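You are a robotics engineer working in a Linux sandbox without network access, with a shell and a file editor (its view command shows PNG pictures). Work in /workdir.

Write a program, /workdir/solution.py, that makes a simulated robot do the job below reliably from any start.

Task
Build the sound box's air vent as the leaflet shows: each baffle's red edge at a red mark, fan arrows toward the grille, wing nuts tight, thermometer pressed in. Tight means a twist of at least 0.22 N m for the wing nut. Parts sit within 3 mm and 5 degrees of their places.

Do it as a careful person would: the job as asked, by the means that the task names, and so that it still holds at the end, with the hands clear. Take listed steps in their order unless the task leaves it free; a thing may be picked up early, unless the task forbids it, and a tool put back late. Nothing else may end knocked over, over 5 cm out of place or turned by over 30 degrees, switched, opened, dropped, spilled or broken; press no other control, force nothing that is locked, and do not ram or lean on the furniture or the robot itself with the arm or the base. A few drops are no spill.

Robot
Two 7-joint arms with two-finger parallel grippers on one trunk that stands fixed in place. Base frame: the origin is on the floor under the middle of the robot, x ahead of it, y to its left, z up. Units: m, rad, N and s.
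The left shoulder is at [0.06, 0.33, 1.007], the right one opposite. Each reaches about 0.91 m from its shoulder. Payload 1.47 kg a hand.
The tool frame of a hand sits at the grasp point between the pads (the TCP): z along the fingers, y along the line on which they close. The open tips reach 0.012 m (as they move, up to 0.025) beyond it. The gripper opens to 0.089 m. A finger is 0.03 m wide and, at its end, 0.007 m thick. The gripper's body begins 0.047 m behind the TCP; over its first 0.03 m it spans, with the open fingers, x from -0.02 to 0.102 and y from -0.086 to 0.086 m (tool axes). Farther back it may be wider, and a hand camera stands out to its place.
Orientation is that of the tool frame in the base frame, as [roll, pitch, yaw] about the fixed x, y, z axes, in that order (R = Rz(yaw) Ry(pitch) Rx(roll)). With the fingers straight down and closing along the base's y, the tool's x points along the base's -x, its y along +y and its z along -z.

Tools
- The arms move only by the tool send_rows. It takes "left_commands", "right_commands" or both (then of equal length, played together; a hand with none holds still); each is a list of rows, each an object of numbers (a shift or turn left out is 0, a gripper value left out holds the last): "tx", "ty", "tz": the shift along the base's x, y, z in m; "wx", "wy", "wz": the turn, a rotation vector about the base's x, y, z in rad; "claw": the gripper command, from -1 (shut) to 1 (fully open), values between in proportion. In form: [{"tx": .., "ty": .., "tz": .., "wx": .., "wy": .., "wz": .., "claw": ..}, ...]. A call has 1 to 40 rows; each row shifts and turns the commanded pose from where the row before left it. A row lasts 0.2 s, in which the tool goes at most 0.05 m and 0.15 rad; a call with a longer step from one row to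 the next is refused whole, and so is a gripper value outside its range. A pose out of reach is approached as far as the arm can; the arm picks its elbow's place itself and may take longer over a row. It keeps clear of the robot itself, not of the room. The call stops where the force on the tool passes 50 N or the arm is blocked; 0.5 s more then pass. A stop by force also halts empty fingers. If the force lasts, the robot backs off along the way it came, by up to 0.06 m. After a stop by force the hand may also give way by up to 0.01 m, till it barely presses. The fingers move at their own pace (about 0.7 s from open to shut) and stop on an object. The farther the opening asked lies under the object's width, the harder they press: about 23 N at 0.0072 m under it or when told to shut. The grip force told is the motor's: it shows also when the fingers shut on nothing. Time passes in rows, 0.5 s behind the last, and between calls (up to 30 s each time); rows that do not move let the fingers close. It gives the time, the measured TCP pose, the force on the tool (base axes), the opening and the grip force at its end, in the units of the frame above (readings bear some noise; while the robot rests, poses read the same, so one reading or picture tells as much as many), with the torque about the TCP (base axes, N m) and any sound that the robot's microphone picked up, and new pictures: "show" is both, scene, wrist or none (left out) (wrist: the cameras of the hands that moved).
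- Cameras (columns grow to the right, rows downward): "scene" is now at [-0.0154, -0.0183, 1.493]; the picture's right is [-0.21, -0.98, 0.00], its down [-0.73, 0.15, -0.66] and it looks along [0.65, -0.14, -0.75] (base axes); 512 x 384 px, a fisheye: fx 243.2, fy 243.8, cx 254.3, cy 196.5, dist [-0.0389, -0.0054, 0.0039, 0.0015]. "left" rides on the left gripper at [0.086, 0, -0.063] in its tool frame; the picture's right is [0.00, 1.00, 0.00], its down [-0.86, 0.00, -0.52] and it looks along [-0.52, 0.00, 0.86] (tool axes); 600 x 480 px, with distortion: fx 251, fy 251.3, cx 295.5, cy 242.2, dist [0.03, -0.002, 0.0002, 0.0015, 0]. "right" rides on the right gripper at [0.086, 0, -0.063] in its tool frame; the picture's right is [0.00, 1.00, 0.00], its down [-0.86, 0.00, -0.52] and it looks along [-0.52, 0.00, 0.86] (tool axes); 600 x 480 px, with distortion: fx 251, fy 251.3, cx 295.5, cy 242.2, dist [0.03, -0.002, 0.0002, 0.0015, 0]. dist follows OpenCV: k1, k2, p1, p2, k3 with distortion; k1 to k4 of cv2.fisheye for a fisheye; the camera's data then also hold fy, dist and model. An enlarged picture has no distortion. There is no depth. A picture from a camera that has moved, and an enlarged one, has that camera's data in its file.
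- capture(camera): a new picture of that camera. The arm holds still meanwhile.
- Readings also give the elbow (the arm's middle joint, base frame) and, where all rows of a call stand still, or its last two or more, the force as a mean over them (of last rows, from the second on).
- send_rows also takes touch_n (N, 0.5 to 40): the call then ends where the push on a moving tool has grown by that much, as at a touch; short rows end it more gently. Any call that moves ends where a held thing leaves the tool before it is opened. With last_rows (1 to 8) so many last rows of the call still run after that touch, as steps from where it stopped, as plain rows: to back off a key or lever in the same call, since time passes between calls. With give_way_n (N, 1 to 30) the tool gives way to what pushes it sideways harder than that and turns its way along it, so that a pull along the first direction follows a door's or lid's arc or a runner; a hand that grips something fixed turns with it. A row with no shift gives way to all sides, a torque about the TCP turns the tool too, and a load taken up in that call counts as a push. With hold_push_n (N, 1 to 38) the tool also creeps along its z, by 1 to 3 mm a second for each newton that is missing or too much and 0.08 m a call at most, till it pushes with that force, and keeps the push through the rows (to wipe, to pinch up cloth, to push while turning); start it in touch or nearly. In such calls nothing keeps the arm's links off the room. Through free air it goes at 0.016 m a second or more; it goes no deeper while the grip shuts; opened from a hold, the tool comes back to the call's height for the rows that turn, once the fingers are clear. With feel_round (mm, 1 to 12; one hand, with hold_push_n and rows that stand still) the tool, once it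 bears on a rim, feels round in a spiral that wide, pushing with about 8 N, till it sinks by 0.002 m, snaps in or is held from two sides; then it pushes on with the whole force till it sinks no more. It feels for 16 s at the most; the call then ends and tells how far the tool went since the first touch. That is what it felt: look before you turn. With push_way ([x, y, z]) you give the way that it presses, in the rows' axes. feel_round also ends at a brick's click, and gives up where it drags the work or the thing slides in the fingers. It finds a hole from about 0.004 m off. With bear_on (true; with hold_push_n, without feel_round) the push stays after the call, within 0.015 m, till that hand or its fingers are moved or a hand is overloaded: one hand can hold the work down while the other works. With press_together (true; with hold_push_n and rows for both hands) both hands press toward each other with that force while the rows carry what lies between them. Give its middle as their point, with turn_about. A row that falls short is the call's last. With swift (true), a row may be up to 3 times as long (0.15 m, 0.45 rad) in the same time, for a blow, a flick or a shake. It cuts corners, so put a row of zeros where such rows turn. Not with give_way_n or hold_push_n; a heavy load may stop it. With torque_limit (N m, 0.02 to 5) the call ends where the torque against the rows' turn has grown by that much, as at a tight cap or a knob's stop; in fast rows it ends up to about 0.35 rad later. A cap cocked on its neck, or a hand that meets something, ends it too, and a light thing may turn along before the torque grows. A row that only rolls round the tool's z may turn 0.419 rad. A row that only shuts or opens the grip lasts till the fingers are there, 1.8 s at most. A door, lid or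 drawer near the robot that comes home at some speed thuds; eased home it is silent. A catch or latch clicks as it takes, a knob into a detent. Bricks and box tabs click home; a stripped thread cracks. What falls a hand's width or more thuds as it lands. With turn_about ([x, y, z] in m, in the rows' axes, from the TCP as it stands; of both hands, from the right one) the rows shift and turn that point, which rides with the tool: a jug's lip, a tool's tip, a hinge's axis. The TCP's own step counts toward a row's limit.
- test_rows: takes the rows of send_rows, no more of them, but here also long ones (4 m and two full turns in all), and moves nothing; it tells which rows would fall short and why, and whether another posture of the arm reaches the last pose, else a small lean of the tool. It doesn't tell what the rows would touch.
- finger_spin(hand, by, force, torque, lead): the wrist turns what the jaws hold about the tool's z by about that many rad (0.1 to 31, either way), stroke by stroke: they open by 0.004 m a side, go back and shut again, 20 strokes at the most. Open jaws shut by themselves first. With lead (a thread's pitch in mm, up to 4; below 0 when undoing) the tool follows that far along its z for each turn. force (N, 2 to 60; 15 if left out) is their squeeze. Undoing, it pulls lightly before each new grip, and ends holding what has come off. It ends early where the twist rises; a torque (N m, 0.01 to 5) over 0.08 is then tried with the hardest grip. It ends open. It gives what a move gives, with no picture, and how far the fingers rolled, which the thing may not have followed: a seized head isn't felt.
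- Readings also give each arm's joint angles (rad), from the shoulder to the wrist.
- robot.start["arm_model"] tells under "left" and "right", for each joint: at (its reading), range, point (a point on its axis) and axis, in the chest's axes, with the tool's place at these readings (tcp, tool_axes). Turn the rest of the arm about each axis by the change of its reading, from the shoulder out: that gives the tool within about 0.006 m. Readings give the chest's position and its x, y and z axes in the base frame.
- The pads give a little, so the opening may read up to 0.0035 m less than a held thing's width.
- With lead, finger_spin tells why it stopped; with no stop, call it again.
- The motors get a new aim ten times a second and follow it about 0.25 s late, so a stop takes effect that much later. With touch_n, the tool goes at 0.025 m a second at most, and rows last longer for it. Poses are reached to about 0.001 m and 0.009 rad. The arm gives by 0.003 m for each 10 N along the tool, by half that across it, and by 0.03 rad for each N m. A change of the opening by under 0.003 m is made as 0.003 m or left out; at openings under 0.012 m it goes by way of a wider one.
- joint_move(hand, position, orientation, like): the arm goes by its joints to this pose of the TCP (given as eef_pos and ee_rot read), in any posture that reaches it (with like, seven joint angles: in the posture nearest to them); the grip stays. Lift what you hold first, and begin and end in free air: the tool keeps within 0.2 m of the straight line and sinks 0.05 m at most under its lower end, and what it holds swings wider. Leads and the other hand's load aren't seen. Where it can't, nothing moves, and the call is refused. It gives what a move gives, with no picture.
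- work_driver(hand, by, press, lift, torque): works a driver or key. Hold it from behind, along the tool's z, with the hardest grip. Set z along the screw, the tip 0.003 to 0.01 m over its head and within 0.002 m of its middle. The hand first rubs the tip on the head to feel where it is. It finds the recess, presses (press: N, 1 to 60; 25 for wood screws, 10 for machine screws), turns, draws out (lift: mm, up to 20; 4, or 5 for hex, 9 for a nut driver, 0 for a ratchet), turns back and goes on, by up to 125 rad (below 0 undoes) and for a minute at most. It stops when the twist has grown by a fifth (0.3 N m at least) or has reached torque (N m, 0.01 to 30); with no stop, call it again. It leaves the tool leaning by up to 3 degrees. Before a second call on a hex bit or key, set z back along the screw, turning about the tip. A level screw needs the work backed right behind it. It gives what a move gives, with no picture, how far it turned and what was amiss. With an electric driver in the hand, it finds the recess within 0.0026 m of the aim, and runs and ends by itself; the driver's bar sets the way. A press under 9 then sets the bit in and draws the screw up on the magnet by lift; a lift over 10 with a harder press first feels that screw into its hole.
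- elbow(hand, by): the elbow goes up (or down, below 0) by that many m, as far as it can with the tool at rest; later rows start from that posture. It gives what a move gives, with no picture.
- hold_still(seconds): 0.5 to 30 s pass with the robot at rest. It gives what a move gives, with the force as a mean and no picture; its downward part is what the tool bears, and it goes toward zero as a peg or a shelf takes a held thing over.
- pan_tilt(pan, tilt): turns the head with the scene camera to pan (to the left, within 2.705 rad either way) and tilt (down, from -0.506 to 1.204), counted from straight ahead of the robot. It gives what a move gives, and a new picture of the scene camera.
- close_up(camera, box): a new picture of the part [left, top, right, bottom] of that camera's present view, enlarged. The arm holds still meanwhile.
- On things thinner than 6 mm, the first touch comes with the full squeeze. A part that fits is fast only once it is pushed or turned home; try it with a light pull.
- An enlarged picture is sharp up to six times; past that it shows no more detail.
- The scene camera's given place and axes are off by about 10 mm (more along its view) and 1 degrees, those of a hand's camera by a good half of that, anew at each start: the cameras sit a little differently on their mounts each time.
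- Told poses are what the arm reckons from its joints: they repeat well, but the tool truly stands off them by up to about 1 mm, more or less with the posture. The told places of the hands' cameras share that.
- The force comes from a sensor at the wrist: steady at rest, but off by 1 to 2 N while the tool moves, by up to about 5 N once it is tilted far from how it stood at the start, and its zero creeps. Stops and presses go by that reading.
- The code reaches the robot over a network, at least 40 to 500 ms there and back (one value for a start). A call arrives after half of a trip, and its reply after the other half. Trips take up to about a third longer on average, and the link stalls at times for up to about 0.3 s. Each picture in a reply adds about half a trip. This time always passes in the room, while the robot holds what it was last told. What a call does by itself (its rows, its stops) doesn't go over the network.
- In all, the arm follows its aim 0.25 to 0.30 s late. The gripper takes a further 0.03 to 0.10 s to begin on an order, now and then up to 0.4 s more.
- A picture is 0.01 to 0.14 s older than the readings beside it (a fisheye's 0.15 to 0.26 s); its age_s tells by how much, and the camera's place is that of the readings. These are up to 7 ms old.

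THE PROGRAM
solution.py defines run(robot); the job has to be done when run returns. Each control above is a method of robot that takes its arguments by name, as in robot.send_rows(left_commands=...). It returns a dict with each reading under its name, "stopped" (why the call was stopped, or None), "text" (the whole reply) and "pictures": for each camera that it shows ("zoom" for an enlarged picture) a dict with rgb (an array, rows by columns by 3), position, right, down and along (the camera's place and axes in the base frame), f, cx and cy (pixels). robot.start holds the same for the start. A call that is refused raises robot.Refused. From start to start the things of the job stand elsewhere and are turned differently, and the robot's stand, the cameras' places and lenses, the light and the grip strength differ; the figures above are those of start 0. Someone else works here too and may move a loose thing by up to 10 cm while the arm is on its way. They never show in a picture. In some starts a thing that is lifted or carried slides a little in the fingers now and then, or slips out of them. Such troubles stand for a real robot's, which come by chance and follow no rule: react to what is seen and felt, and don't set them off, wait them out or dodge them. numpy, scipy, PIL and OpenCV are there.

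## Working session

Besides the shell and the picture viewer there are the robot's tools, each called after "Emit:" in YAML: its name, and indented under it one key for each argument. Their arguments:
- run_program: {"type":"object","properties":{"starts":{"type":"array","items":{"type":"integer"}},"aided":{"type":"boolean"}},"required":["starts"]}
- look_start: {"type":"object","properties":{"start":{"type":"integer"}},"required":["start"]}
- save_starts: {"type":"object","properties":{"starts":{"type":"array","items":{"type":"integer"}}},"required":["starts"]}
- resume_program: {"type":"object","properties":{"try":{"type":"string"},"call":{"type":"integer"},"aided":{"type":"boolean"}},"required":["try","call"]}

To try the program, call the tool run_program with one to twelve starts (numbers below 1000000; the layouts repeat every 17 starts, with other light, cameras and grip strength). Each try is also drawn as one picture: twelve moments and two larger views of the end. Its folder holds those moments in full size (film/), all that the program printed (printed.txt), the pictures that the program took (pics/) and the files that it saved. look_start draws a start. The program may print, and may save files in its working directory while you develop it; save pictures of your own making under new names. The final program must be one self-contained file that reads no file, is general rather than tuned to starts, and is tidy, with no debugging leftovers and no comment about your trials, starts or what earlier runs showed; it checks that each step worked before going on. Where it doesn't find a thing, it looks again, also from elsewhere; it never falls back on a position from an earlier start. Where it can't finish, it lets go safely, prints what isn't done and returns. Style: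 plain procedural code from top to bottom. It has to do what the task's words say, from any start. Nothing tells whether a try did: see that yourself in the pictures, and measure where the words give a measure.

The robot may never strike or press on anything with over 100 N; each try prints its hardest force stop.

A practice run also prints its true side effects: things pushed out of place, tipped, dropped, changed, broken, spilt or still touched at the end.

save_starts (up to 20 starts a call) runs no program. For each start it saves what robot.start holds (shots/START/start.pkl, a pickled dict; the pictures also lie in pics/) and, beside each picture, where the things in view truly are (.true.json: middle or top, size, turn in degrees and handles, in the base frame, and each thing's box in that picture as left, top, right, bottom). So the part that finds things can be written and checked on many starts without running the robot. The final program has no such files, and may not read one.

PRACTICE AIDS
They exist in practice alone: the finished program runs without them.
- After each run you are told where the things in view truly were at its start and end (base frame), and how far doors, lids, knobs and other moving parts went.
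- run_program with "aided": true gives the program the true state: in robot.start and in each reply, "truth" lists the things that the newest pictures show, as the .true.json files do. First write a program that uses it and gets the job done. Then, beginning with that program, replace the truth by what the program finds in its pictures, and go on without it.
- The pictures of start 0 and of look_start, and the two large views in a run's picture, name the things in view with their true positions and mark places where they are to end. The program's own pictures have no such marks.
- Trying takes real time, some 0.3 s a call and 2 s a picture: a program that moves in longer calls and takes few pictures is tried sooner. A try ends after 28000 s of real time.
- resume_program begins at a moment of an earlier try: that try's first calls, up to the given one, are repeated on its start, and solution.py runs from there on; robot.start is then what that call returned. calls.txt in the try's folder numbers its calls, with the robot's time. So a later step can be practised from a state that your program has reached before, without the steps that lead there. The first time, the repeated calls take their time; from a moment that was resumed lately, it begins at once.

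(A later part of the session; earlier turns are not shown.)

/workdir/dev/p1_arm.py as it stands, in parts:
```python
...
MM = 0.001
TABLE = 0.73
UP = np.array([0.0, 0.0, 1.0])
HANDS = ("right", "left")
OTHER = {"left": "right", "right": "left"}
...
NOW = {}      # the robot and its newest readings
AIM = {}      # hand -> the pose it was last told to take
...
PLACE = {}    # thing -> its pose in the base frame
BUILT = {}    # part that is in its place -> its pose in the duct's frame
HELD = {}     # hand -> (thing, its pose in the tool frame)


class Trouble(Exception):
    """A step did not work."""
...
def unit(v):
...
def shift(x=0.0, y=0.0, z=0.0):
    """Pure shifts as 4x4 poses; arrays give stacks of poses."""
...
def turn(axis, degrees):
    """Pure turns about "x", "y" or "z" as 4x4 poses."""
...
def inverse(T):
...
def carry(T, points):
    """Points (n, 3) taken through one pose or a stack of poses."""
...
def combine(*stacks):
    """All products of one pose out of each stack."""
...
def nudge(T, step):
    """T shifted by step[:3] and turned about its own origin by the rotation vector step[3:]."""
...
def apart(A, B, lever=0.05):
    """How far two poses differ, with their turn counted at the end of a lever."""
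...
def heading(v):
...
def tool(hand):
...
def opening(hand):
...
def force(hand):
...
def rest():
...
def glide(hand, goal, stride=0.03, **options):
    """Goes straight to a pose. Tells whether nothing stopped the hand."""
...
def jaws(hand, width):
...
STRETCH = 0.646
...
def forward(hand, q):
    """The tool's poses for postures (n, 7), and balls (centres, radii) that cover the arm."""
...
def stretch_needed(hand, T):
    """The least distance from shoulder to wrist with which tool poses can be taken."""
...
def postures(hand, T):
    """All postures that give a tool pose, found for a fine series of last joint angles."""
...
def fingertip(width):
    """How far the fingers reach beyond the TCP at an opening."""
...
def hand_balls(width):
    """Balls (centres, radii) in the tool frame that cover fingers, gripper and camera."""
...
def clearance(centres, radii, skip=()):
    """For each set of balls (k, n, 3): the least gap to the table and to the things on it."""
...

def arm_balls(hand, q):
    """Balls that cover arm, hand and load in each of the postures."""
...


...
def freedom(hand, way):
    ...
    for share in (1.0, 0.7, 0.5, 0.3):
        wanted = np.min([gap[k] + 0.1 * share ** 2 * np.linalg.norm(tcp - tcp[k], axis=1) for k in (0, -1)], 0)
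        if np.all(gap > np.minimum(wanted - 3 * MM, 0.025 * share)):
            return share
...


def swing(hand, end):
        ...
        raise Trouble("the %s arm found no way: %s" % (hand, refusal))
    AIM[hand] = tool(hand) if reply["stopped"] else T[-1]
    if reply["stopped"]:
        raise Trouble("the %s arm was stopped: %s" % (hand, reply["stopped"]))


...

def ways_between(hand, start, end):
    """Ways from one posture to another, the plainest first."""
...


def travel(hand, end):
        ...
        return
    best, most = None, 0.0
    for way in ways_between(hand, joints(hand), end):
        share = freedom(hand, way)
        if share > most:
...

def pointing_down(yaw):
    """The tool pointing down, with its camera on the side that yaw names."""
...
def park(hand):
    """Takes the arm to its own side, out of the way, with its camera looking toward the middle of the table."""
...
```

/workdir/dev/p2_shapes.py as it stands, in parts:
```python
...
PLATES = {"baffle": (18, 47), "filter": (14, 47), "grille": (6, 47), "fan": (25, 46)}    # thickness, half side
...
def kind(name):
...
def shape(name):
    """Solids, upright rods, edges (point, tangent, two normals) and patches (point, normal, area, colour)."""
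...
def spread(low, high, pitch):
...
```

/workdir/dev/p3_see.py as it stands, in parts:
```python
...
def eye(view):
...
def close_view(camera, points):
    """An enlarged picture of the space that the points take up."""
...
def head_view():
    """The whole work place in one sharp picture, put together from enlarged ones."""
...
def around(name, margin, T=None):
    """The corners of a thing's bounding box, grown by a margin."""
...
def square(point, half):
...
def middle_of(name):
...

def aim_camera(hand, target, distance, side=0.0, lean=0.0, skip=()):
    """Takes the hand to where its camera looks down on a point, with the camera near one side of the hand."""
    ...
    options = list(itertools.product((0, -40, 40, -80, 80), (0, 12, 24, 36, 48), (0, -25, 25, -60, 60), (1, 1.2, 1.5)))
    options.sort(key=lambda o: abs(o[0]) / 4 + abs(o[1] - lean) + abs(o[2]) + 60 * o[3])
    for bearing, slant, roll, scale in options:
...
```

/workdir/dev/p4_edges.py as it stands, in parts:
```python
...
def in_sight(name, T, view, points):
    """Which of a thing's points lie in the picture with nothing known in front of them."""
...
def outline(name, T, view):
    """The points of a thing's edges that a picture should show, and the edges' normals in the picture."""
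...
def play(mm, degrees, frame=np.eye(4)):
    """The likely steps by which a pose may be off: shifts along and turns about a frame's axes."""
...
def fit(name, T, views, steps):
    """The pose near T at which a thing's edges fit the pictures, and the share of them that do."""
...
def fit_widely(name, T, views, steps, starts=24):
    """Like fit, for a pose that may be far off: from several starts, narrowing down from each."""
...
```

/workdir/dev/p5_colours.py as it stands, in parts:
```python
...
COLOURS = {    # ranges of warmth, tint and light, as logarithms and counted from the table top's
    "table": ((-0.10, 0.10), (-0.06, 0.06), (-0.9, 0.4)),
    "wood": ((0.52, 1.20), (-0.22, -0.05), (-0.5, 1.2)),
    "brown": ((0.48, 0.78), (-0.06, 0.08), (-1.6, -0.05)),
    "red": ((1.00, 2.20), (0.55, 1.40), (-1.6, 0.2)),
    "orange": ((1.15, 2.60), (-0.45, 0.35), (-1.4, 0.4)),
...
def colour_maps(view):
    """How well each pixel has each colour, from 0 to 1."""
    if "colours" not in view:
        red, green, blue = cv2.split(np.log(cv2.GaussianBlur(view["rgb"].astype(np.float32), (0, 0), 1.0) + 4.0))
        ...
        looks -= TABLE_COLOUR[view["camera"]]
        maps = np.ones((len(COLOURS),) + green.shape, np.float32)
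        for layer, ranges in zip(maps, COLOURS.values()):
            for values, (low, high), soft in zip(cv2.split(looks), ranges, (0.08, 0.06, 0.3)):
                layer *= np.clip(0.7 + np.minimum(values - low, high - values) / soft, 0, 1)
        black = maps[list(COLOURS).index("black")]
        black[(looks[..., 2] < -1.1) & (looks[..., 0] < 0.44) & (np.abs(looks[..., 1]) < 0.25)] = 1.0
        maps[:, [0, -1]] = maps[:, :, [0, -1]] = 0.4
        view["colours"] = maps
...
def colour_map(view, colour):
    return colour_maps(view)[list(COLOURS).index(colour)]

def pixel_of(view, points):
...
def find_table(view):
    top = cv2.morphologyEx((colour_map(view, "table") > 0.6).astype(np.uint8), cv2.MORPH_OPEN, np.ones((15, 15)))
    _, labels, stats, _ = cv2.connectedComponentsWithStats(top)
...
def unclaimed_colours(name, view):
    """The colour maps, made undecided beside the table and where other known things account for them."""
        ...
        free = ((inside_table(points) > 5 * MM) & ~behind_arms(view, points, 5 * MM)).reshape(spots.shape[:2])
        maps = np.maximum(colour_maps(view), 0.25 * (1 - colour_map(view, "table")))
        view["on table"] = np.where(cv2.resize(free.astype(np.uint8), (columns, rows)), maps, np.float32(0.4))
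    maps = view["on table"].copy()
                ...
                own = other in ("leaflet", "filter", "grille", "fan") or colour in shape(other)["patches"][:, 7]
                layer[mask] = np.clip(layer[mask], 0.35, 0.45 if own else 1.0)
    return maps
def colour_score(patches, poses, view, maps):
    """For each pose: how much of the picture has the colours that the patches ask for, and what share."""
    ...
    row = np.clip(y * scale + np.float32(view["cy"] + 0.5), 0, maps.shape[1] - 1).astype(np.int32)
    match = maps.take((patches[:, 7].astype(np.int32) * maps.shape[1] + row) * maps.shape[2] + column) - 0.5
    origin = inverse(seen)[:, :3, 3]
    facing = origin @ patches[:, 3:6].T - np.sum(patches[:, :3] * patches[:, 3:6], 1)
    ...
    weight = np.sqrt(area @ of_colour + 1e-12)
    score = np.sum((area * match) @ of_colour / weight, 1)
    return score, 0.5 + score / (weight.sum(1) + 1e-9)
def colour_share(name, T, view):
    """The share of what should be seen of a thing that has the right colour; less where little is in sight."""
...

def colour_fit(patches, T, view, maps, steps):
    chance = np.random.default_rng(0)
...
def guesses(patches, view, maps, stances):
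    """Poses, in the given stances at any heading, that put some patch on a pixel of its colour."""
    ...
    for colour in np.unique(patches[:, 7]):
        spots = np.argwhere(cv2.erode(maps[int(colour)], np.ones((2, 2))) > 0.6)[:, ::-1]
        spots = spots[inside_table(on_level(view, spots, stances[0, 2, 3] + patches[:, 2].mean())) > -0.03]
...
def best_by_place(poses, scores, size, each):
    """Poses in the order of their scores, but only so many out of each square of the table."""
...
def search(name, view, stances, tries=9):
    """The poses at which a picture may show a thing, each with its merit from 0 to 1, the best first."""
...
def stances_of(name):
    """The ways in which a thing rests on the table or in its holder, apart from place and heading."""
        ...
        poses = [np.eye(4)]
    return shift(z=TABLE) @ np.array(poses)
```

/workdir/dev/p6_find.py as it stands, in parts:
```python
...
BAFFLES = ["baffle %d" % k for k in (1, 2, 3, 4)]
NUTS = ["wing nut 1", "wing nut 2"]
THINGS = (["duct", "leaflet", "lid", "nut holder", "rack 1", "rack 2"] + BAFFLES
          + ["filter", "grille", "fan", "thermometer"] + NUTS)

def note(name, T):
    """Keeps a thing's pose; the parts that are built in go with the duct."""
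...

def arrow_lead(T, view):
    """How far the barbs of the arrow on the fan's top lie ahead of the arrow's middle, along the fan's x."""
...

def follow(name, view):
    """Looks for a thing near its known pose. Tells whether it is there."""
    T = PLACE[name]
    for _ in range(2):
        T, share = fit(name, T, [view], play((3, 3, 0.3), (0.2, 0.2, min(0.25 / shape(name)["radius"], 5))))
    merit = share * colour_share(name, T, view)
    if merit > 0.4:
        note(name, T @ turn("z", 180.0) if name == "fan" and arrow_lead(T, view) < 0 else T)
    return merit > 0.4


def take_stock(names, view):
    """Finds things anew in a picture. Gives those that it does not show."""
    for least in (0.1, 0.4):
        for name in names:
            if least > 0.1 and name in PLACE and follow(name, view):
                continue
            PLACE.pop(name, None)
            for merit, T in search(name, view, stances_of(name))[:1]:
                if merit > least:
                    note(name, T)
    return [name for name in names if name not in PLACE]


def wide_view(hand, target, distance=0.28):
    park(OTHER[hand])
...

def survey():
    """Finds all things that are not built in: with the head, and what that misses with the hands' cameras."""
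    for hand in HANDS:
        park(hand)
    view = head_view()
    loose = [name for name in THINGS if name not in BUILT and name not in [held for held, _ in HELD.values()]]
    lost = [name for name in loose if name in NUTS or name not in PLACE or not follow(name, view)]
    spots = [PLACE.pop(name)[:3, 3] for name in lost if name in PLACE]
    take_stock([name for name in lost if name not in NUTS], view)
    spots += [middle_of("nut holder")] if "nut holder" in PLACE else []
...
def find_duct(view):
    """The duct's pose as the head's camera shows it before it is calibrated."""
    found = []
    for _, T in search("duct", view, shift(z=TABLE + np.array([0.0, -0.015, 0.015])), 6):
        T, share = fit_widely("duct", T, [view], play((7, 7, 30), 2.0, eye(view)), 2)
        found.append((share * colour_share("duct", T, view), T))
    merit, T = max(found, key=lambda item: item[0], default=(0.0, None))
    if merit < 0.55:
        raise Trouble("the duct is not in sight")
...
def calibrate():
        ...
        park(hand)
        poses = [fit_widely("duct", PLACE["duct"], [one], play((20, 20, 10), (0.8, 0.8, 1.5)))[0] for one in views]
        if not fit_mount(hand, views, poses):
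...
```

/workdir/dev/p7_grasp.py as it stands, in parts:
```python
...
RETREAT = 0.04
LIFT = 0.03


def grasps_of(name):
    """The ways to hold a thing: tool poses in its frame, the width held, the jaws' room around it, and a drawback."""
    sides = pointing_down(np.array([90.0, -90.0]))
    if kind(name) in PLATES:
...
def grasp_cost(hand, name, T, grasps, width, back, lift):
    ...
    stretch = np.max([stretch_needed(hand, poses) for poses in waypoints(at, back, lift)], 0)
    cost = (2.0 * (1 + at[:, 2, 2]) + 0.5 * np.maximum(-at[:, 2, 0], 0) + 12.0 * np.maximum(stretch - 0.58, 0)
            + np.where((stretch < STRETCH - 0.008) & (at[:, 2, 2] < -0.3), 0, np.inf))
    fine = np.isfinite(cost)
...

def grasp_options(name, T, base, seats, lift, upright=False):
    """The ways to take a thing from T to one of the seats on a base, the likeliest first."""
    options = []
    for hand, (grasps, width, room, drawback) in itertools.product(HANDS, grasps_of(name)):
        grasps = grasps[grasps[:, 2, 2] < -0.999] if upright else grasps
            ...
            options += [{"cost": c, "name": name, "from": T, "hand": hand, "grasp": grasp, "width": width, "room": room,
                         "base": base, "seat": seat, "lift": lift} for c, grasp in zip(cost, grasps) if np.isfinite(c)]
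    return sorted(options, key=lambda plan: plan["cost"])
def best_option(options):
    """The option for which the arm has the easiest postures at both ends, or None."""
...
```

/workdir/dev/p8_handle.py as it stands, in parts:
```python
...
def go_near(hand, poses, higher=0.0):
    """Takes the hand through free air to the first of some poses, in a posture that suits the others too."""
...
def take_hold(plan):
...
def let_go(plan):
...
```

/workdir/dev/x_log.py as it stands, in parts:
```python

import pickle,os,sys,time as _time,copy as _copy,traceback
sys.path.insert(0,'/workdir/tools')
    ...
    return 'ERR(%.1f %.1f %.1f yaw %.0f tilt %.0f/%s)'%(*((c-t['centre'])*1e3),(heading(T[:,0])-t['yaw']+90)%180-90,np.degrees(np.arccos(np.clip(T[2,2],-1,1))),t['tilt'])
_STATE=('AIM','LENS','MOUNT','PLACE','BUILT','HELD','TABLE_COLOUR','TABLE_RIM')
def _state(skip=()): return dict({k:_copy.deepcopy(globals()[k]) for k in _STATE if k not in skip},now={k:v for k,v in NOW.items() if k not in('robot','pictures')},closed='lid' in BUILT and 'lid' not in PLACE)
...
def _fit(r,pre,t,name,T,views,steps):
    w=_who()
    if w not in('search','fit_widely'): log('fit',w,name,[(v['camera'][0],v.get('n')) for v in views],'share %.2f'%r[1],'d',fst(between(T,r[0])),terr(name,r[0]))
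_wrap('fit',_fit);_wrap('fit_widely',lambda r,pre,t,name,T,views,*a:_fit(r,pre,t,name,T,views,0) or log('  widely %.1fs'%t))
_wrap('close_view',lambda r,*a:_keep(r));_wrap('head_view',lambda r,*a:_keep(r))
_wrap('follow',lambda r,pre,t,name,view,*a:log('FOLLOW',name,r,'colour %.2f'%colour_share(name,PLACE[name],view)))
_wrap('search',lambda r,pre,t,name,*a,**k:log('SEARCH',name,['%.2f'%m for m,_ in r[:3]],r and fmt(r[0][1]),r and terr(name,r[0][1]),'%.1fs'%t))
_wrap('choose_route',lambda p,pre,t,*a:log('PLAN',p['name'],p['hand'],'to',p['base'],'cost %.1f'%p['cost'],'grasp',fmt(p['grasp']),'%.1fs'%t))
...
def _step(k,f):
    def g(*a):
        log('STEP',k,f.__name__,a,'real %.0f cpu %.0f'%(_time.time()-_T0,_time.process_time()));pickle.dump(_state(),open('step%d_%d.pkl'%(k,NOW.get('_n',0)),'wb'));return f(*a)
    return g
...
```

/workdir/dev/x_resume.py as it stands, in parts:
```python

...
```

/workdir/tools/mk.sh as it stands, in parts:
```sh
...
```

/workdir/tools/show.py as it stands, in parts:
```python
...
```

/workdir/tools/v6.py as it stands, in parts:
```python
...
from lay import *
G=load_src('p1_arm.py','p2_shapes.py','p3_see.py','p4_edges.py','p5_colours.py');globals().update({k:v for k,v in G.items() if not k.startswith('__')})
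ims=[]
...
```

View /workdir/pics/m.png

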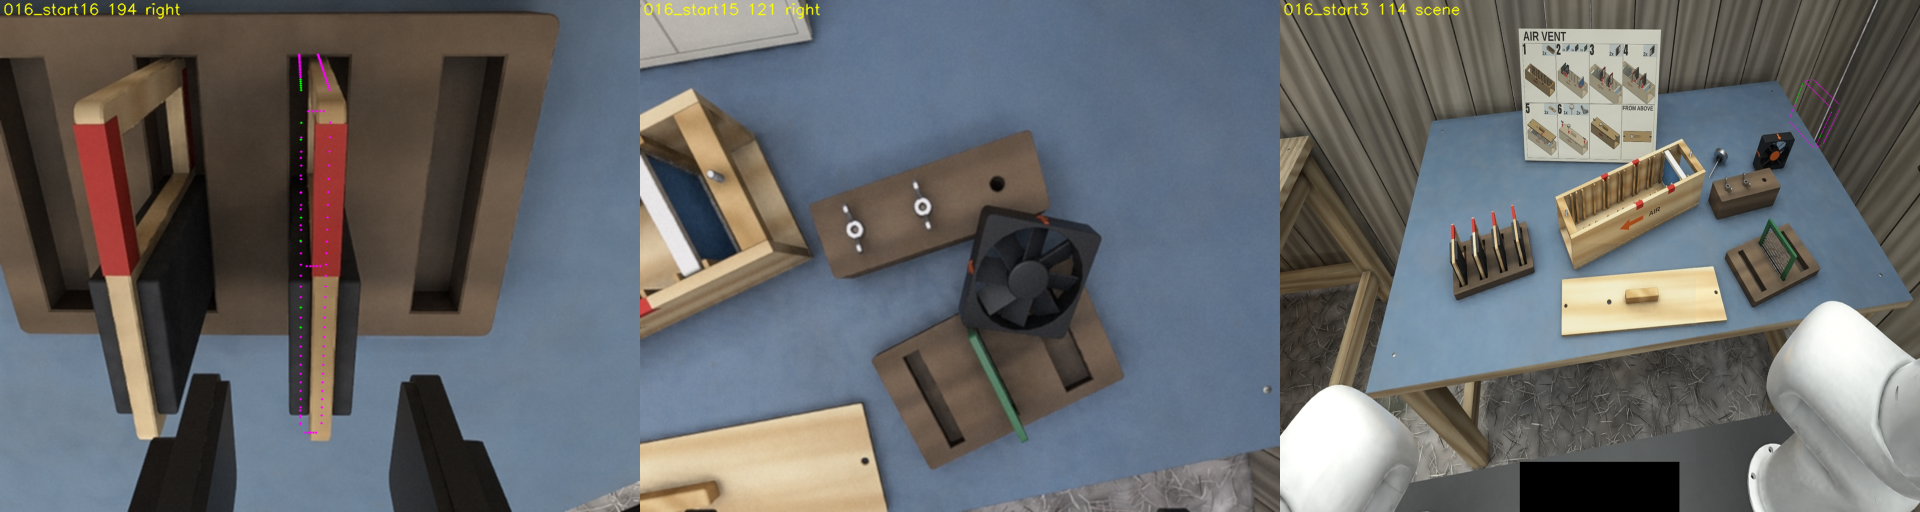

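```bash
cd /workdir
ls runs/016_start2/step[01]_*; cat > /tmp/xr.py <<'E'
def run(robot):
    import glob
    _load(robot,glob.glob('/workdir/runs/016_start2/step1_*')[0]);NOW['calibrated']=True
    for name,spot,sg in (('filter',(.69,-.60),1),('fan',(.56,-.62),-1),('grille',(.43,-.60),1)):
      try:
        th,half=PLATES[name]
        rests=combine(shift(*spot,TABLE),turn('z',np.arange(0,360,90)),shift(-sg*half*MM,0,th/2*MM*.85+MM),turn('y',sg*45.),shift(z=half*MM))
        plan=best_option(grasp_options(name,PLACE[name],None,rests,LIFT));h=plan['hand']
        take_hold(plan);bring(plan);glide(h,hand_pose(plan),.005,touch_n=8);let_go(plan);glide(h,shift(z=.05)@AIM[h])
        PLACE.pop(name);v=wide_view(h,np.r_[spot,TABLE],.2)
        m,T=search(name,v,shift(z=TABLE+th/2*MM)@turn('y',[90.]))[0];print(name,m,fmt(T),terr(name,T));PLACE[name]=T
        aim_camera(h,T[:3,3],.16,0,45);close_view(h,around(name,.005))
        jaws(h,0.)
        yaw=(heading(T[:,1])+45)%90-45
        at=shift(*T[:2,3],TABLE+th*MM+fingertip(0))@pointing_down(yaw)
        go_near(h,[shift(z=.03)@at,at])
        for y in (45,0,25,30,-30):
            a=at@shift(y=y*MM);glide(h,shift(z=.006)@a);glide(h,shift(z=-th*MM-.002)@a,.001,touch_n=3);print('  y',y,'depth %.1f'%((at[2,3]-tool(h)[2,3])*1e3),force(h));glide(h,shift(z=.008)@a)
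        glide(h,shift(z=.06)@at)
      except Exception: traceback.print_exc()
    pickle.dump(_state(),open('end.pkl','wb'))
E
tools/mk.sh dev/x_log.py dev/x_resume.py /tmp/xr.py; grep -h -B1 "widely" runs/016_start*/log.txt | grep sight_load | grep -v "wing nut" | python3 -c "
import sys,re,numpy as np
for l in sys.stdin:
    d=[float(x) for x in re.search(r' d \((.*?)\)',l)[1].replace('|','').split()]
    if np.linalg.norm(np.subtract(d[:3],[0,0,6]))>3: print(re.sub(r'\[\(.*\)\]','',l.strip()))"
```

```text
runs/016_start2/step0_65.pkl
runs/016_start2/step1_65.pkl
[77 188] fit sight_load filter  share 0.82 d (-0.0 0.1 -2.1 | 0.2 0.1 0.1) ERR(-0.3 0.2 0.5 yaw -0 tilt 0/0)
[376 810] fit sight_load grille  share 0.97 d (5.0 -0.1 -13.5 | 0.2 6.7 0.0) ERR(-3.7 0.7 -3.3 yaw 1 tilt 6/1)
[430 947] fit sight_load thermometer  share 0.73 d (4.6 -0.1 0.3 | 0.3 -4.4 0.9) ERR(4.1 -0.1 -6.4 yaw 2 tilt 81/82)
```

Emit:
resume_program:
  try: "016_start2"
  call: 65
  aided: true

```text
start 2: the program ran to its end; ended at 374 s after 142 calls; force stops 0; side effects: none; picture: runs/017_start2/film.png
truly, at the start (base frame, m): plywood duct middle [0.645, -0.036, 0.79], turned -104.0 degrees; green grille middle [0.522, -0.385, 0.781], turned -95.0 degrees; fan middle [0.516, -0.45, 0.78], turned 85.0 degrees; baffle board middle [0.548, 0.39, 0.781], turned -114.0 degrees; baffle board middle [0.528, 0.344, 0.781], turned -114.0 degrees; baffle board middle [0.508, 0.299, 0.781], turned -114.0 degrees; baffle board middle [0.488, 0.253, 0.781], turned -114.0 degrees; dust filter middle [0.528, -0.326, 0.781], turned -95.0 degrees; duct lid middle [0.435, -0.01, 0.746], turned -90.0 degrees; wing nut middle [0.65, -0.37, 0.799], turned -6.0 degrees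; dial thermometer middle [0.8, -0.312, 0.742], turned 174.0 degrees; baffle holder middle [0.518, 0.321, 0.741], turned -114.0 degrees
truly, at the end (base frame, m): plywood duct middle [0.645, -0.036, 0.79], turned -104.0 degrees; green grille middle [0.425, -0.606, 0.733], turned 172.0 degrees; fan middle [0.56, -0.613, 0.742], turned 5.0 degrees; baffle board middle [0.548, 0.39, 0.781], turned -114.0 degrees; baffle board middle [0.528, 0.344, 0.781], turned -114.0 degrees; baffle board middle [0.508, 0.299, 0.781], turned -114.0 degrees; baffle board middle [0.488, 0.253, 0.781], turned -114.0 degrees; dust filter middle [0.691, -0.598, 0.737], turned 88.0 degrees; duct lid middle [0.435, -0.01, 0.746], turned -90.0 degrees; dial thermometer middle [0.8, -0.312, 0.742], turned 174.0 degrees; fan holder middle [0.522, -0.39, 0.741], turned -95.0 degrees; wing nut holder middle [0.65, -0.374, 0.762], turned -96.0 degrees
filter 0.6299545178189874 (689.5 -597.1 737.0 | 138.5 90.0 -137.7) ERR(-0.5 -0.1 -0.0 yaw 52 tilt 90/90)
  y 45 depth -0.6 [ 0.  -0.3  0.7]
  y 0 depth 1.4 [-0.1 -0.2  0.8]
  y 25 depth 1.3 [ 0.  -0.2  0.2]
  y 30 depth 1.3 [-0.4 -0.1  0.6]
  y -30 depth 1.7 [ 0.2 -0.2  0.6]
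fan 0.874579668045044 (560.2 -613.3 743.1 | 4.2 90.0 93.7) ERR(0.2 -0.3 1.1 yaw 51 tilt 90/90)
  y 45 depth -0.6 [ 0.  -0.3  0.3]
  y 0 depth -0.6 [-0.1  0.   0.6]
  y 25 depth 5.8 [ 0.1 -0.4  0.4]
  y 30 depth 5.7 [-0.3 -0.3  0.5]
  y -30 depth 5.9 [ 0.1 -0.3  0.4]
grille 1.0 (425.2 -605.5 733.8 | -87.2 90.0 92.8) ERR(0.2 0.5 0.8 yaw 5 tilt 90/90)
  y 45 depth -0.4 [ 0.1 -0.1  0.1]
  y 0 depth 1.5 [ 0.1 -0.2  0.4]
  y 25 depth 1.8 [ 0.2 -0.3  0.4]
  y 30 depth 1.5 [ 0.2 -0.1  0.3]
  y -30 depth 1.6 [ 0.  -0.3  0.4]
```

```bash
cd /workdir && export OMP_NUM_THREADS=1 && N=($(ls runs/017_start2/views | awk -F. '{print $1+0}')); echo ${N[@]}; python3 tools/show.py 3 600 017_start2:${N[0]} ${N[2]} ${N[4]} ${N[1]} ${N[3]} ${N[5]}
```

```text
71 88 91 117 134 138 166 183 187
```

View /workdir/pics/m.png

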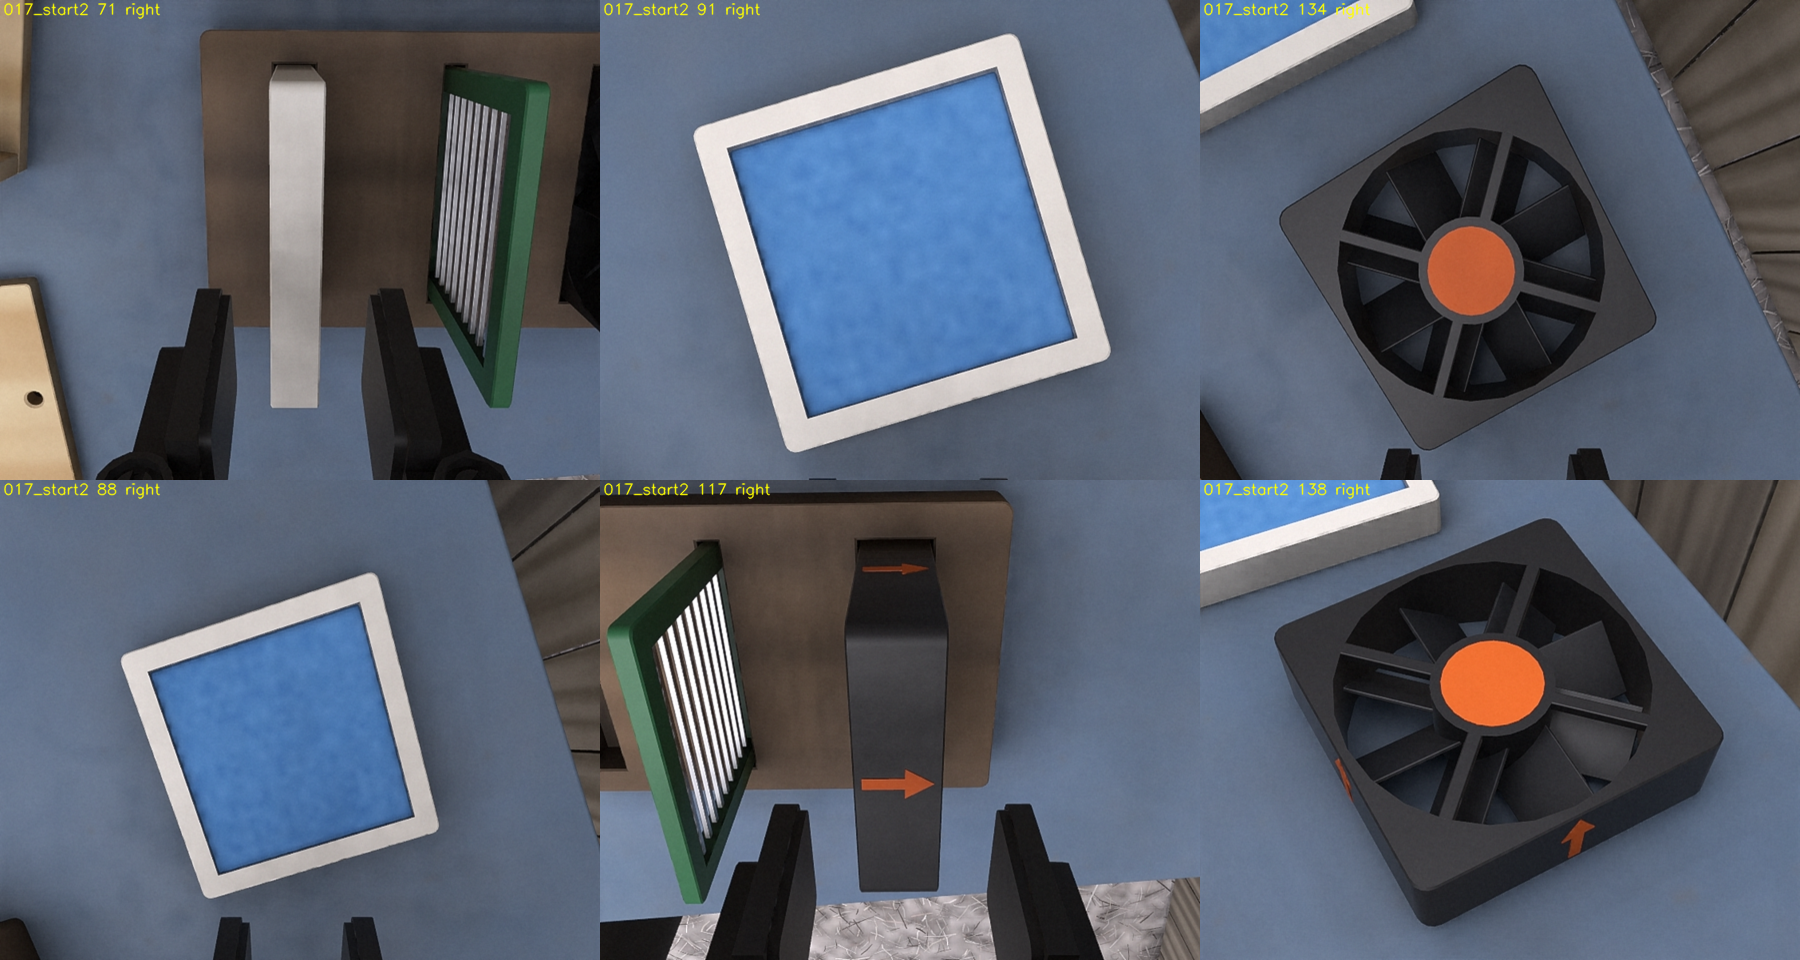

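```bash
cd /workdir && export OMP_NUM_THREADS=1
cp -r dev dev_016 && python3 - <<'E'
import sys;sys.path.insert(0,'tools')
from ed import *
# ---- arm
fn('p1_arm.py','arm_balls','''
def hand_and_load(hand):
    points, sizes = hand_balls(opening(hand))
    if hand in HELD:
        name, grip = HELD[hand]
        load = carry(grip, shape(name)["hull"])
        points, sizes = np.r_[points, load], np.r_[sizes, np.full(len(load), 2 * MM)]
    return points, sizes


def arm_balls(hand, q):
    """Balls that cover arm, hand and load in each of the postures."""
    (T, centres, radii), (points, sizes) = forward(hand, q), hand_and_load(hand)
    return np.concatenate([centres, carry(T, points)], 1), np.r_[radii, sizes]
''')
sub('p1_arm.py','''        wanted = np.min([gap[k] + 0.1 * share ** 2 * np.linalg.norm(tcp - tcp[k], axis=1) for k in (0, -1)], 0)
        if np.all(gap > np.minimum(wanted - 3 * MM, 0.025 * share)):''','''        wanted = [gap[k] - 0.25 * abs(gap[k]) + 0.1 * share ** 2 * np.linalg.norm(tcp - tcp[k], axis=1) for k in (0, -1)]
        if np.all(gap >= np.minimum(np.min(wanted, 0), 0.025 * share)):''',
'''    AIM[hand] = tool(hand) if reply["stopped"] else T[-1]
    if reply["stopped"]:
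''','''    AIM[hand] = T[-1]
    if reply["stopped"]:
        rest()
        AIM[hand] = tool(hand)
''','''def ways_between(''','''def draw_clear(hand):
    """Lifts a load straight up, or draws an empty hand straight back, till it has room."""
    way, room = (UP, 0.04) if hand in HELD else (-AIM[hand][:3, 2], 0.015)
    lengths = np.arange(0.0, 0.13, 0.01)
    poses = shift(*np.outer(way, lengths)) @ AIM[hand]
    points, sizes = hand_and_load(hand)
    worth = np.minimum(clearance(carry(poses, points), sizes), room) - 0.05 * lengths
    best = np.argmax(worth - (stretch_needed(hand, poses) > STRETCH - 0.01))
    if best:
        glide(hand, poses[best], 0.015)


def ways_between(''','''        return
    best, most = None, 0.0
''','''        return
    draw_clear(hand)
    best, most = None, 0.0
''','''HELD = {}     # hand -> (thing, its pose in the tool frame)
''','''HELD = {}     # hand -> (thing, its pose in the tool frame)
DOUBT = {}    # part whose pose is not sure -> the point at which it was last known
''')
# ---- see
sub('p3_see.py','side=0.0, lean=0.0, skip=()):','side=0.0, lean=0.0, toward=0.0):','abs(o[0]) / 4','abs(o[0] - toward) / 4')
fn('p4_edges.py','fit_widely','')
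# ---- colours
sub('p5_colours.py','from 0 to 1."""\n    if "colours"','in percent."""\n    if "colours"','''        maps = np.ones((len(COLOURS),) + green.shape, np.float32)
        for layer, ranges in zip(maps, COLOURS.values()):
            for values, (low, high), soft in zip(cv2.split(looks), ranges, (0.08, 0.06, 0.3)):
                layer *= np.clip(0.7 + np.minimum(values - low, high - values) / soft, 0, 1)
''','''        maps = np.full((len(COLOURS),) + green.shape, 100, np.uint8)
        for layer, ranges in zip(maps, COLOURS.values()):
            for values, (low, high), soft in zip(cv2.split(looks), ranges, (0.08, 0.06, 0.3)):
                layer[:] = layer * np.clip(0.7 + np.minimum(values - low, high - values) / soft, 0, 1)
''','< 0.25)] = 1.0','< 0.25)] = 100','[0, -1]] = 0.4','[0, -1]] = 40','return colour_maps(view)[list(COLOURS).index(colour)]','return colour_maps(view)[list(COLOURS).index(colour)]',
'colour_map(view, "table") > 0.6','colour_map(view, "table") > 60','0.25 * (1 - colour_map(view, "table"))','(100 - colour_map(view, "table")) // 4','np.float32(0.4))','np.uint8(40))',
'np.clip(layer[mask], 0.35, 0.45 if own else 1.0)','np.clip(layer[mask], 35, 45 if own else 100)',
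'''    match = maps.take((patches[:, 7].astype(np.int32) * maps.shape[1] + row) * maps.shape[2] + column) - 0.5
''','''    percent = maps.take((patches[:, 7].astype(np.int32) * maps.shape[1] + row) * maps.shape[2] + column)
''','(area * match) @','(area * (percent / np.float32(100) - 0.5)) @','np.ones((2, 2))) > 0.6','np.ones((2, 2))) > 60')
fn('p5_colours.py','colour_fit','''
def match(name, T, views, steps, starts=0):
    """The pose near T that suits the pictures best in edges and colours, and its merit from 0 to 1."""
    best = T, 0.0
    mixes = np.r_[np.zeros((1, len(steps))), np.random.default_rng(0).normal(size=(starts, len(steps)))]
    for pose, sizes in zip(nudge(T, mixes @ steps), itertools.cycle([(0.7, 0.5, 0.3, 0.15), (0.3, 0.2)])):
        for size in sizes:
            pose, share = fit(name, pose, views, size * steps)
        merit = share * np.mean([colour_share(name, pose, view) for view in views])
        if merit > best[1] + 0.02:
            best = pose, merit
        if merit > 0.85:
            break
    return best


def joint_score(patches, poses, views, maps):
    return sum(colour_score(patches, poses, view, layers)[0] for view, layers in zip(views, maps))


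def colour_fit(patches, T, views, maps, steps):
    chance = np.random.default_rng(0)
    for scatter in np.geomspace(1.0, 0.15, 2 * len(steps) - 1):
        poses = np.r_[T[None], nudge(T, scatter * chance.normal(size=(120, len(steps))) @ steps)]
        T = poses[np.argmax(joint_score(patches, poses, views, maps))]
    return T
''')
fn('p5_colours.py','search','''
def search(name, views, stances, tilt=0.0, tries=9):
    """The poses at which pictures may show a thing, each with its merit, the best first."""
    patches, radius = shape(name)["patches"], shape(name)["radius"]
    maps = [unclaimed_colours(name, view) for view in views]
    poses = np.concatenate([guesses(patches, view, layers, stances) for view, layers in zip(views, maps)])
    few = np.concatenate([np.random.default_rng(0).permutation(patches[patches[:, 7] == colour])[:24]
                          for colour in np.unique(patches[:, 7])])
    for some, keep in ((few, 4000), (patches, 1500)):
        scores = np.concatenate([joint_score(some, batch, views, maps) for batch in np.array_split(poses, 16)])
        poses = best_by_place(poses, scores, 2 * radius, keep // 4)[:keep]
    size, found = np.clip(0.1 * radius / MM, 3, 12), []
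    while len(poses) and len(found) < tries:
        T = colour_fit(patches, poses[0], views, maps, play((size, size, tilt / 2), (tilt, tilt, 6 + tilt / 2)))
        found.append(match(name, T, views, play((size, size, 1.5 + tilt / 2), (0.4 + tilt / 2, 0.4 + tilt / 2, 9)) * 0.7))
        if sum(apart(found[-1][0], other, 0.0) < radius for other, _ in found) > 0.4 * tries:
            poses = poses[np.linalg.norm((poses - poses[0])[:, :3, 3], axis=1) > radius]
        else:
            poses = poses[np.linalg.norm(carry(poses - poses[0], radius * np.eye(3)), axis=2).max(1) > 0.3 * radius]
    return sorted(found, key=lambda item: -item[1]) or [(np.eye(4), 0.0)]
''')
sub('p5_colours.py','''    return shift(z=TABLE) @ np.array(poses)
''','''    return shift(z=TABLE) @ np.array(poses)


def fallen_stances(name):
    """Ways in which a thing may lie after a fall: flat or anyhow, on the table or on something else."""
    chance = np.random.default_rng(0)
    poses = np.tile(turn("y", 90.0 * (kind(name) in PLATES)), (6000, 1, 1))
    poses[1000:, :3, :3] = Rotation.from_quat(chance.normal(size=(5000, 4))).as_matrix()
    lowest = carry(poses, shape(name)["hull"])[..., 2].min(1)
    return shift(z=TABLE - lowest + np.maximum(chance.uniform(-0.06, 0.115, 6000), 0)) @ poses
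''')
# ---- find
fn('p6_find.py','arrow_lead','''
def sample(layer, view, T, half, pitch):
    """A picture's values on a square grid in the x-y plane of a pose, and the grid's x and y."""
    x, y = np.meshgrid(*[spread(-half, half, pitch) * MM] * 2)
    return layer[pixel_of(view, carry(T, np.stack([x, y, 0 * x], 2)))].astype(float), x, y


def fan_is_reversed(T, view, origin):
    """Goes by the label on the face that the arrows point to or, seen from the side, by an arrow's barbs."""
    label = shift(x=12.6 * MM * np.sign(origin[0])) @ turn("y", 90.0)
    if abs(unit(origin)[0]) > 0.4 and in_sight("fan", T, view, label[None, :3, 3])[0]:
        return (sample(colour_map(view, "orange"), view, T @ label, 8, 1.0)[0].mean() > 20) != (origin[0] > 0)
    side = turn("x", 90.0 * np.round(heading([origin[2], -origin[1]]) / 90)) @ shift(z=46 * MM)
    orange, x, y = sample(colour_map(view, "orange"), view, T @ side, 14, 0.5)
    if orange.mean() < 2:
        return False
    return np.average(x, weights=orange * (y - np.average(y, weights=orange)) ** 2) < np.average(x, weights=orange)


def right_way_round(name, T, views):
    """Tells apart those poses of the fan and of the grille that have the same outline."""
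    origins = carry(inverse(T), np.array([eye(view)[:3, 3] for view in views]))
    best = np.argmax(np.abs(unit(origins)[:, 0]))
    view, origin = views[best], origins[best]
    if name == "fan" and fan_is_reversed(T, view, origin):
        return T @ turn("z", 180.0)
    if name == "grille" and len(views) > 1 and abs(unit(origin)[0]) > 0.3:
        light = sample(view["rgb"][..., 1], view, T @ turn("y", 90.0), 30, 1.0)[0]
        if np.abs(np.diff(light, axis=0)).mean() > 1.3 * np.abs(np.diff(light, axis=1)).mean():
            return T @ turn("x", 90.0)
    return T
''')
fn('p6_find.py','follow','''
def follow(name, view):
    """Looks for a thing near its known pose. Gives the merit with which it is there, or 0."""
    T, merit = match(name, PLACE[name], [view], play((5, 5, 0.5), (0.4, 0.4, min(0.4 / shape(name)["radius"], 7))), 7)
    if merit < (0.62 if name in ("duct", "lid") else 0.4):
        return 0.0
    note(name, right_way_round(name, T, [view]))
    return merit
''')
fn('p6_find.py','take_stock','''
def take_stock(names, view):
    """Finds things in the head's picture. The second round profits from knowing the others."""
    for least in (0.1, 0.4):
        for name in names:
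            known = follow(name, view) if name in PLACE else 0.0
            if known < 0.65:
                last = PLACE.pop(name, None)
                T, merit = search(name, [view], stances_of(name))[0]
                if last is not None:
                    DOUBT.setdefault(name, last[:3, 3])
                if max(known, merit) > least:
                    note(name, last if known > merit - 0.05 else right_way_round(name, T, [view]))
''')
fn('p6_find.py','wide_view','''
def views_of(spot, half):
    """Pictures of a spot from three sides, by the nearer hand."""
    hand, views = "left" if spot[1] > 0 else "right", []
    park(OTHER[hand])
    for lean, toward in ((36, -80), (0, 0), (36, 80)):
        aim_camera(hand, spot, 0.26, 0.0, lean, toward)
        if opening(hand) < 0.085:
            jaws(hand, 0.089)
        views.append(close_view(hand, square(spot, half)))
    return views


def look_for(name):
    """Finds a part with the hands' cameras: first where it is likely to be, then all over the table."""
    likely = [middle_of(name)] if name in PLACE else []
    likely += [DOUBT[name] if name in DOUBT else middle_of("nut holder" if "nut holder" in PLACE else "duct")]
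    grid = np.array(list(itertools.product((0.42, 0.6, 0.78), np.arange(-0.62, 0.5, 0.18), [0])))
    spots, tried = likely + sorted(grid, key=lambda spot: np.linalg.norm(spot - likely[-1])), []
    PLACE.pop(name, None)
    while spots and len(tried) < 20:
        spot = np.r_[spots.pop(0)[:2], TABLE + 0.05]
        if all(np.linalg.norm(spot - other) > 0.05 for other in tried):
            tried.append(spot)
            views = views_of(spot, 0.1 + shape(name)["radius"])
            found = search(name, views, stances_of(name))
            if found[0][1] < 0.75:
                found += search(name, views, fallen_stances(name), 12.0, 15)
            T, merit = max(found, key=lambda item: item[1])
            if merit > 0.45:
                DOUBT.pop(name, None)
                return note(name, right_way_round(name, T, views))
            if merit > 0.2:
                spots.insert(0, T[:3, 3])
    raise Trouble("the %s is nowhere to be seen" % kind(name))


def make_sure_of(names):
    for name in names:
        if name not in BUILT and (name in DOUBT or name not in PLACE):
            look_for(name)
''')
fn('p6_find.py','survey','''
def survey():
    """Finds, with the head, the things that are not built in; the wing nuts are too small for that."""
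    for hand in HANDS:
        park(hand)
    take_stock([name for name in THINGS if name not in BUILT], head_view())
    if "duct" not in PLACE:
        raise Trouble("the duct is not in sight")
''')
sub('p6_find.py','''THINGS = (["duct", "leaflet", "lid", "nut holder", "rack 1", "rack 2"] + BAFFLES
          + ["filter", "grille", "fan", "thermometer"] + NUTS)''','''THINGS = ["duct", "leaflet", "lid", "nut holder", "rack 1", "rack 2", *BAFFLES, "filter", "grille", "fan", "thermometer"]''',
'''    found = []
    for _, T in search("duct", view, shift(z=TABLE + np.array([0.0, -0.015, 0.015])), 6):
        T, share = fit_widely("duct", T, [view], play((7, 7, 30), 2.0, eye(view)), 2)
        found.append((share * colour_share("duct", T, view), T))
    merit, T = max(found, key=lambda item: item[0], default=(0.0, None))
''','''    found = search("duct", [view], shift(z=TABLE + np.array([0.0, -0.015, 0.015])), tries=6)
    found = [match("duct", T, [view], play((7, 7, 30), 2.0, eye(view)), 4) for T, _ in found]
    T, merit = max(found, key=lambda item: item[1])
''','fit_widely("duct", PLACE["duct"], [one], play((20, 20, 10), (0.8, 0.8, 1.5)))','match("duct", PLACE["duct"], [one], play((20, 20, 10), (0.8, 0.8, 1.5)), 40)')
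# ---- grasp
fn('p7_grasp.py','grasps_of','''
def symmetries(name):
    """The turns after which a thing is as before."""
    flips = turn("y", [0.0, 180.0])
    return {"baffle": flips, "grille": flips, "filter": turn("x", np.arange(0, 360, 90)),
            "fan": turn("x", np.arange(0, 360, 90))}.get(kind(name), flips[:1])


def grasps_of(name):
    """The ways to hold a thing: tool poses in its frame, the width held, the jaws' room around it, and a drawback."""
    sides = pointing_down(np.array([90.0, -90.0]))
    if kind(name) in PLATES:
        thick, half = PLATES[kind(name)]
        places = ((-15, 0.0),) if kind(name) == "baffle" else ((0, 0.0), (-18, 0.4), (18, 0.4))
        by_edge = [(combine(shift(0, y * MM, (half - depth) * MM), turn("x", np.arange(-60, 61, 5)), sides, shift(z=-6 * MM)),
                    thick * MM, 16 * MM, aside + shallow) for y, aside in places for depth, shallow in ((13, 0.0), (2, 0.4))]
        ledge, roll, width, room = LEDGES[kind(name)]
        by_face = np.concatenate([combine(shift(*np.multiply(ledge, [s, 1, 1]) * MM), turn("y", 90.0 * s), turn("z", roll),
                                          sides, shift(z=-fingertip(width * MM))) for s in (1, -1)])
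        return by_edge + [(by_face, width * MM, room * MM, SHALLOW)]
    if name == "duct":
        return [(combine(shift(8 * MM, y * MM, 95 * MM), turn("z", 90.0), turn("x", np.arange(-20, 21, 10)), sides,
                         shift(z=-6 * MM)), 15 * MM, 20 * MM, 0.0) for y in (49.5, -49.5)]
    if name == "lid":
        tilts = np.arange(-30, 31, 5)
        low = shift(z=(11.5 + 15 * np.abs(np.sin(np.radians(tilts)))) * MM) @ turn("x", tilts)
        return [(combine(turn("z", 90.0), low, sides, shift(z=-25 * MM)), 18 * MM, 22 * MM, 0.0)]
    if kind(name) == "wing nut":
        tilts = np.arange(-40, 41, 10)
        low = shift(z=(12 + 6.5 * np.abs(np.tan(np.radians(tilts)))) * MM) @ turn("x", tilts)
        return [(combine(turn("z", 90.0), low, sides, shift(z=-24.5 * MM)), 3 * MM, 17 * MM, 0.0)]
    rolls = turn("z", np.arange(0, 360, 10))
    across = combine(rolls, turn("x", np.arange(0, 141, 10)), sides, shift(z=-16 * MM))
    faces = combine(rolls, turn("x", -90.0), turn("z", 90.0), sides, shift(z=-36 * MM))
    stem = combine(shift(z=-34 * MM), rolls, turn("x", np.arange(60, 131, 10)), sides, shift(z=-20 * MM))
    return [(across, 42 * MM, 12 * MM, 0.0), (faces, 12 * MM, 14 * MM, 0.5), (stem, 3.5 * MM, 14 * MM, 1.0)]
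''')
sub('p7_grasp.py','''LIFT = 0.03
''','''LIFT = 0.03
SHALLOW = 2.0    # the drawback of a grasp with the very tips of the fingers
LEDGES = {       # what can be pinched on a plate that lies flat: its foot, the jaws' roll, its width, the room
    "baffle": ((3, -17, 25), 90.0, 45, 14), "filter": ((5, 0, 42.5), 0.0, 9, 14),
    "grille": ((2, 0, 42), 0.0, 10, 14), "fan": ((6, 0, 14.5), 0.0, 63, 14)}
''','(at[:, 2, 2] < -0.3)','(at[:, 2, 2] < 0.05)','cost = (2.0 * (1 + at[:, 2, 2]) + 0.5 * np.maximum(-at[:, 2, 0], 0) + 12.0 * np.maximum(stretch - 0.58, 0)\n            + ','cost = (2.0 * (1 + at[:, 2, 2]) + 3.0 * (at[:, 2, 2] > -0.3) + 0.5 * np.maximum(-at[:, 2, 0], 0)\n            + 12.0 * np.maximum(stretch - 0.58, 0) + ',
'def grasp_options(name, T, base,','def grasp_options(name, place, base,','for hand, (grasps, width, room, drawback) in itertools.product(HANDS, grasps_of(name)):','for hand, T, (grasps, width, room, drawback) in itertools.product(HANDS, place @ symmetries(name), grasps_of(name)):',
'"base": base, "seat": seat, "lift": lift}','"shallow": drawback == SHALLOW, "base": base, "seat": seat, "lift": lift}\n                       ')
sub('x_log.py',"('search','fit_widely')","('search','match')","_wrap('fit_widely',lambda r,pre,t,name,T,views,*a:_fit(r,pre,t,name,T,views,0) or log('  widely %.1fs'%t))","_wrap('match',lambda r,pre,t,name,T,views,*a:_fit(r,pre,t,name,T,views,0))",
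"log('FOLLOW',name,r,'colour %.2f'%colour_share(name,PLACE[name],view))","r or log('FOLLOW',name,False)",
"lambda r,pre,t,name,*a,**k:log('SEARCH',name,['%.2f'%m for m,_ in r[:3]],r and fmt(r[0][1]),r and terr(name,r[0][1])","lambda r,pre,t,name,views,*a,**k:log('SEARCH',name,[v.get('n') for v in views],['%.2f'%m for _,m in r[:3]],fmt(r[0][0]),terr(name,r[0][0])",
"'HELD','TABLE_COLOUR'","'HELD','DOUBT','TABLE_COLOUR'","import pickle,os","import warnings;warnings.filterwarnings('ignore','Gimbal')\nimport resource,pickle,os","'real %.0f cpu %.0f'%(_time.time()-_T0,_time.process_time())","'real %.0f cpu %.0f MB %d'%(_time.time()-_T0,_time.process_time(),resource.getrusage(0).ru_maxrss/1024)")
E
sed -n '/^def resting_places/,$p' dev/p7_grasp.py | head -5
```

```text
def resting_places(name):
    """Where a thing can be put down to take it anew: on what, and its poses there."""
    for rack in ("rack 1", "rack 2"):
        if kind(name) in ("baffle", "grille") and rack in PLACE:
            local = inverse(PLACE[rack]) @ PLACE[name]
```

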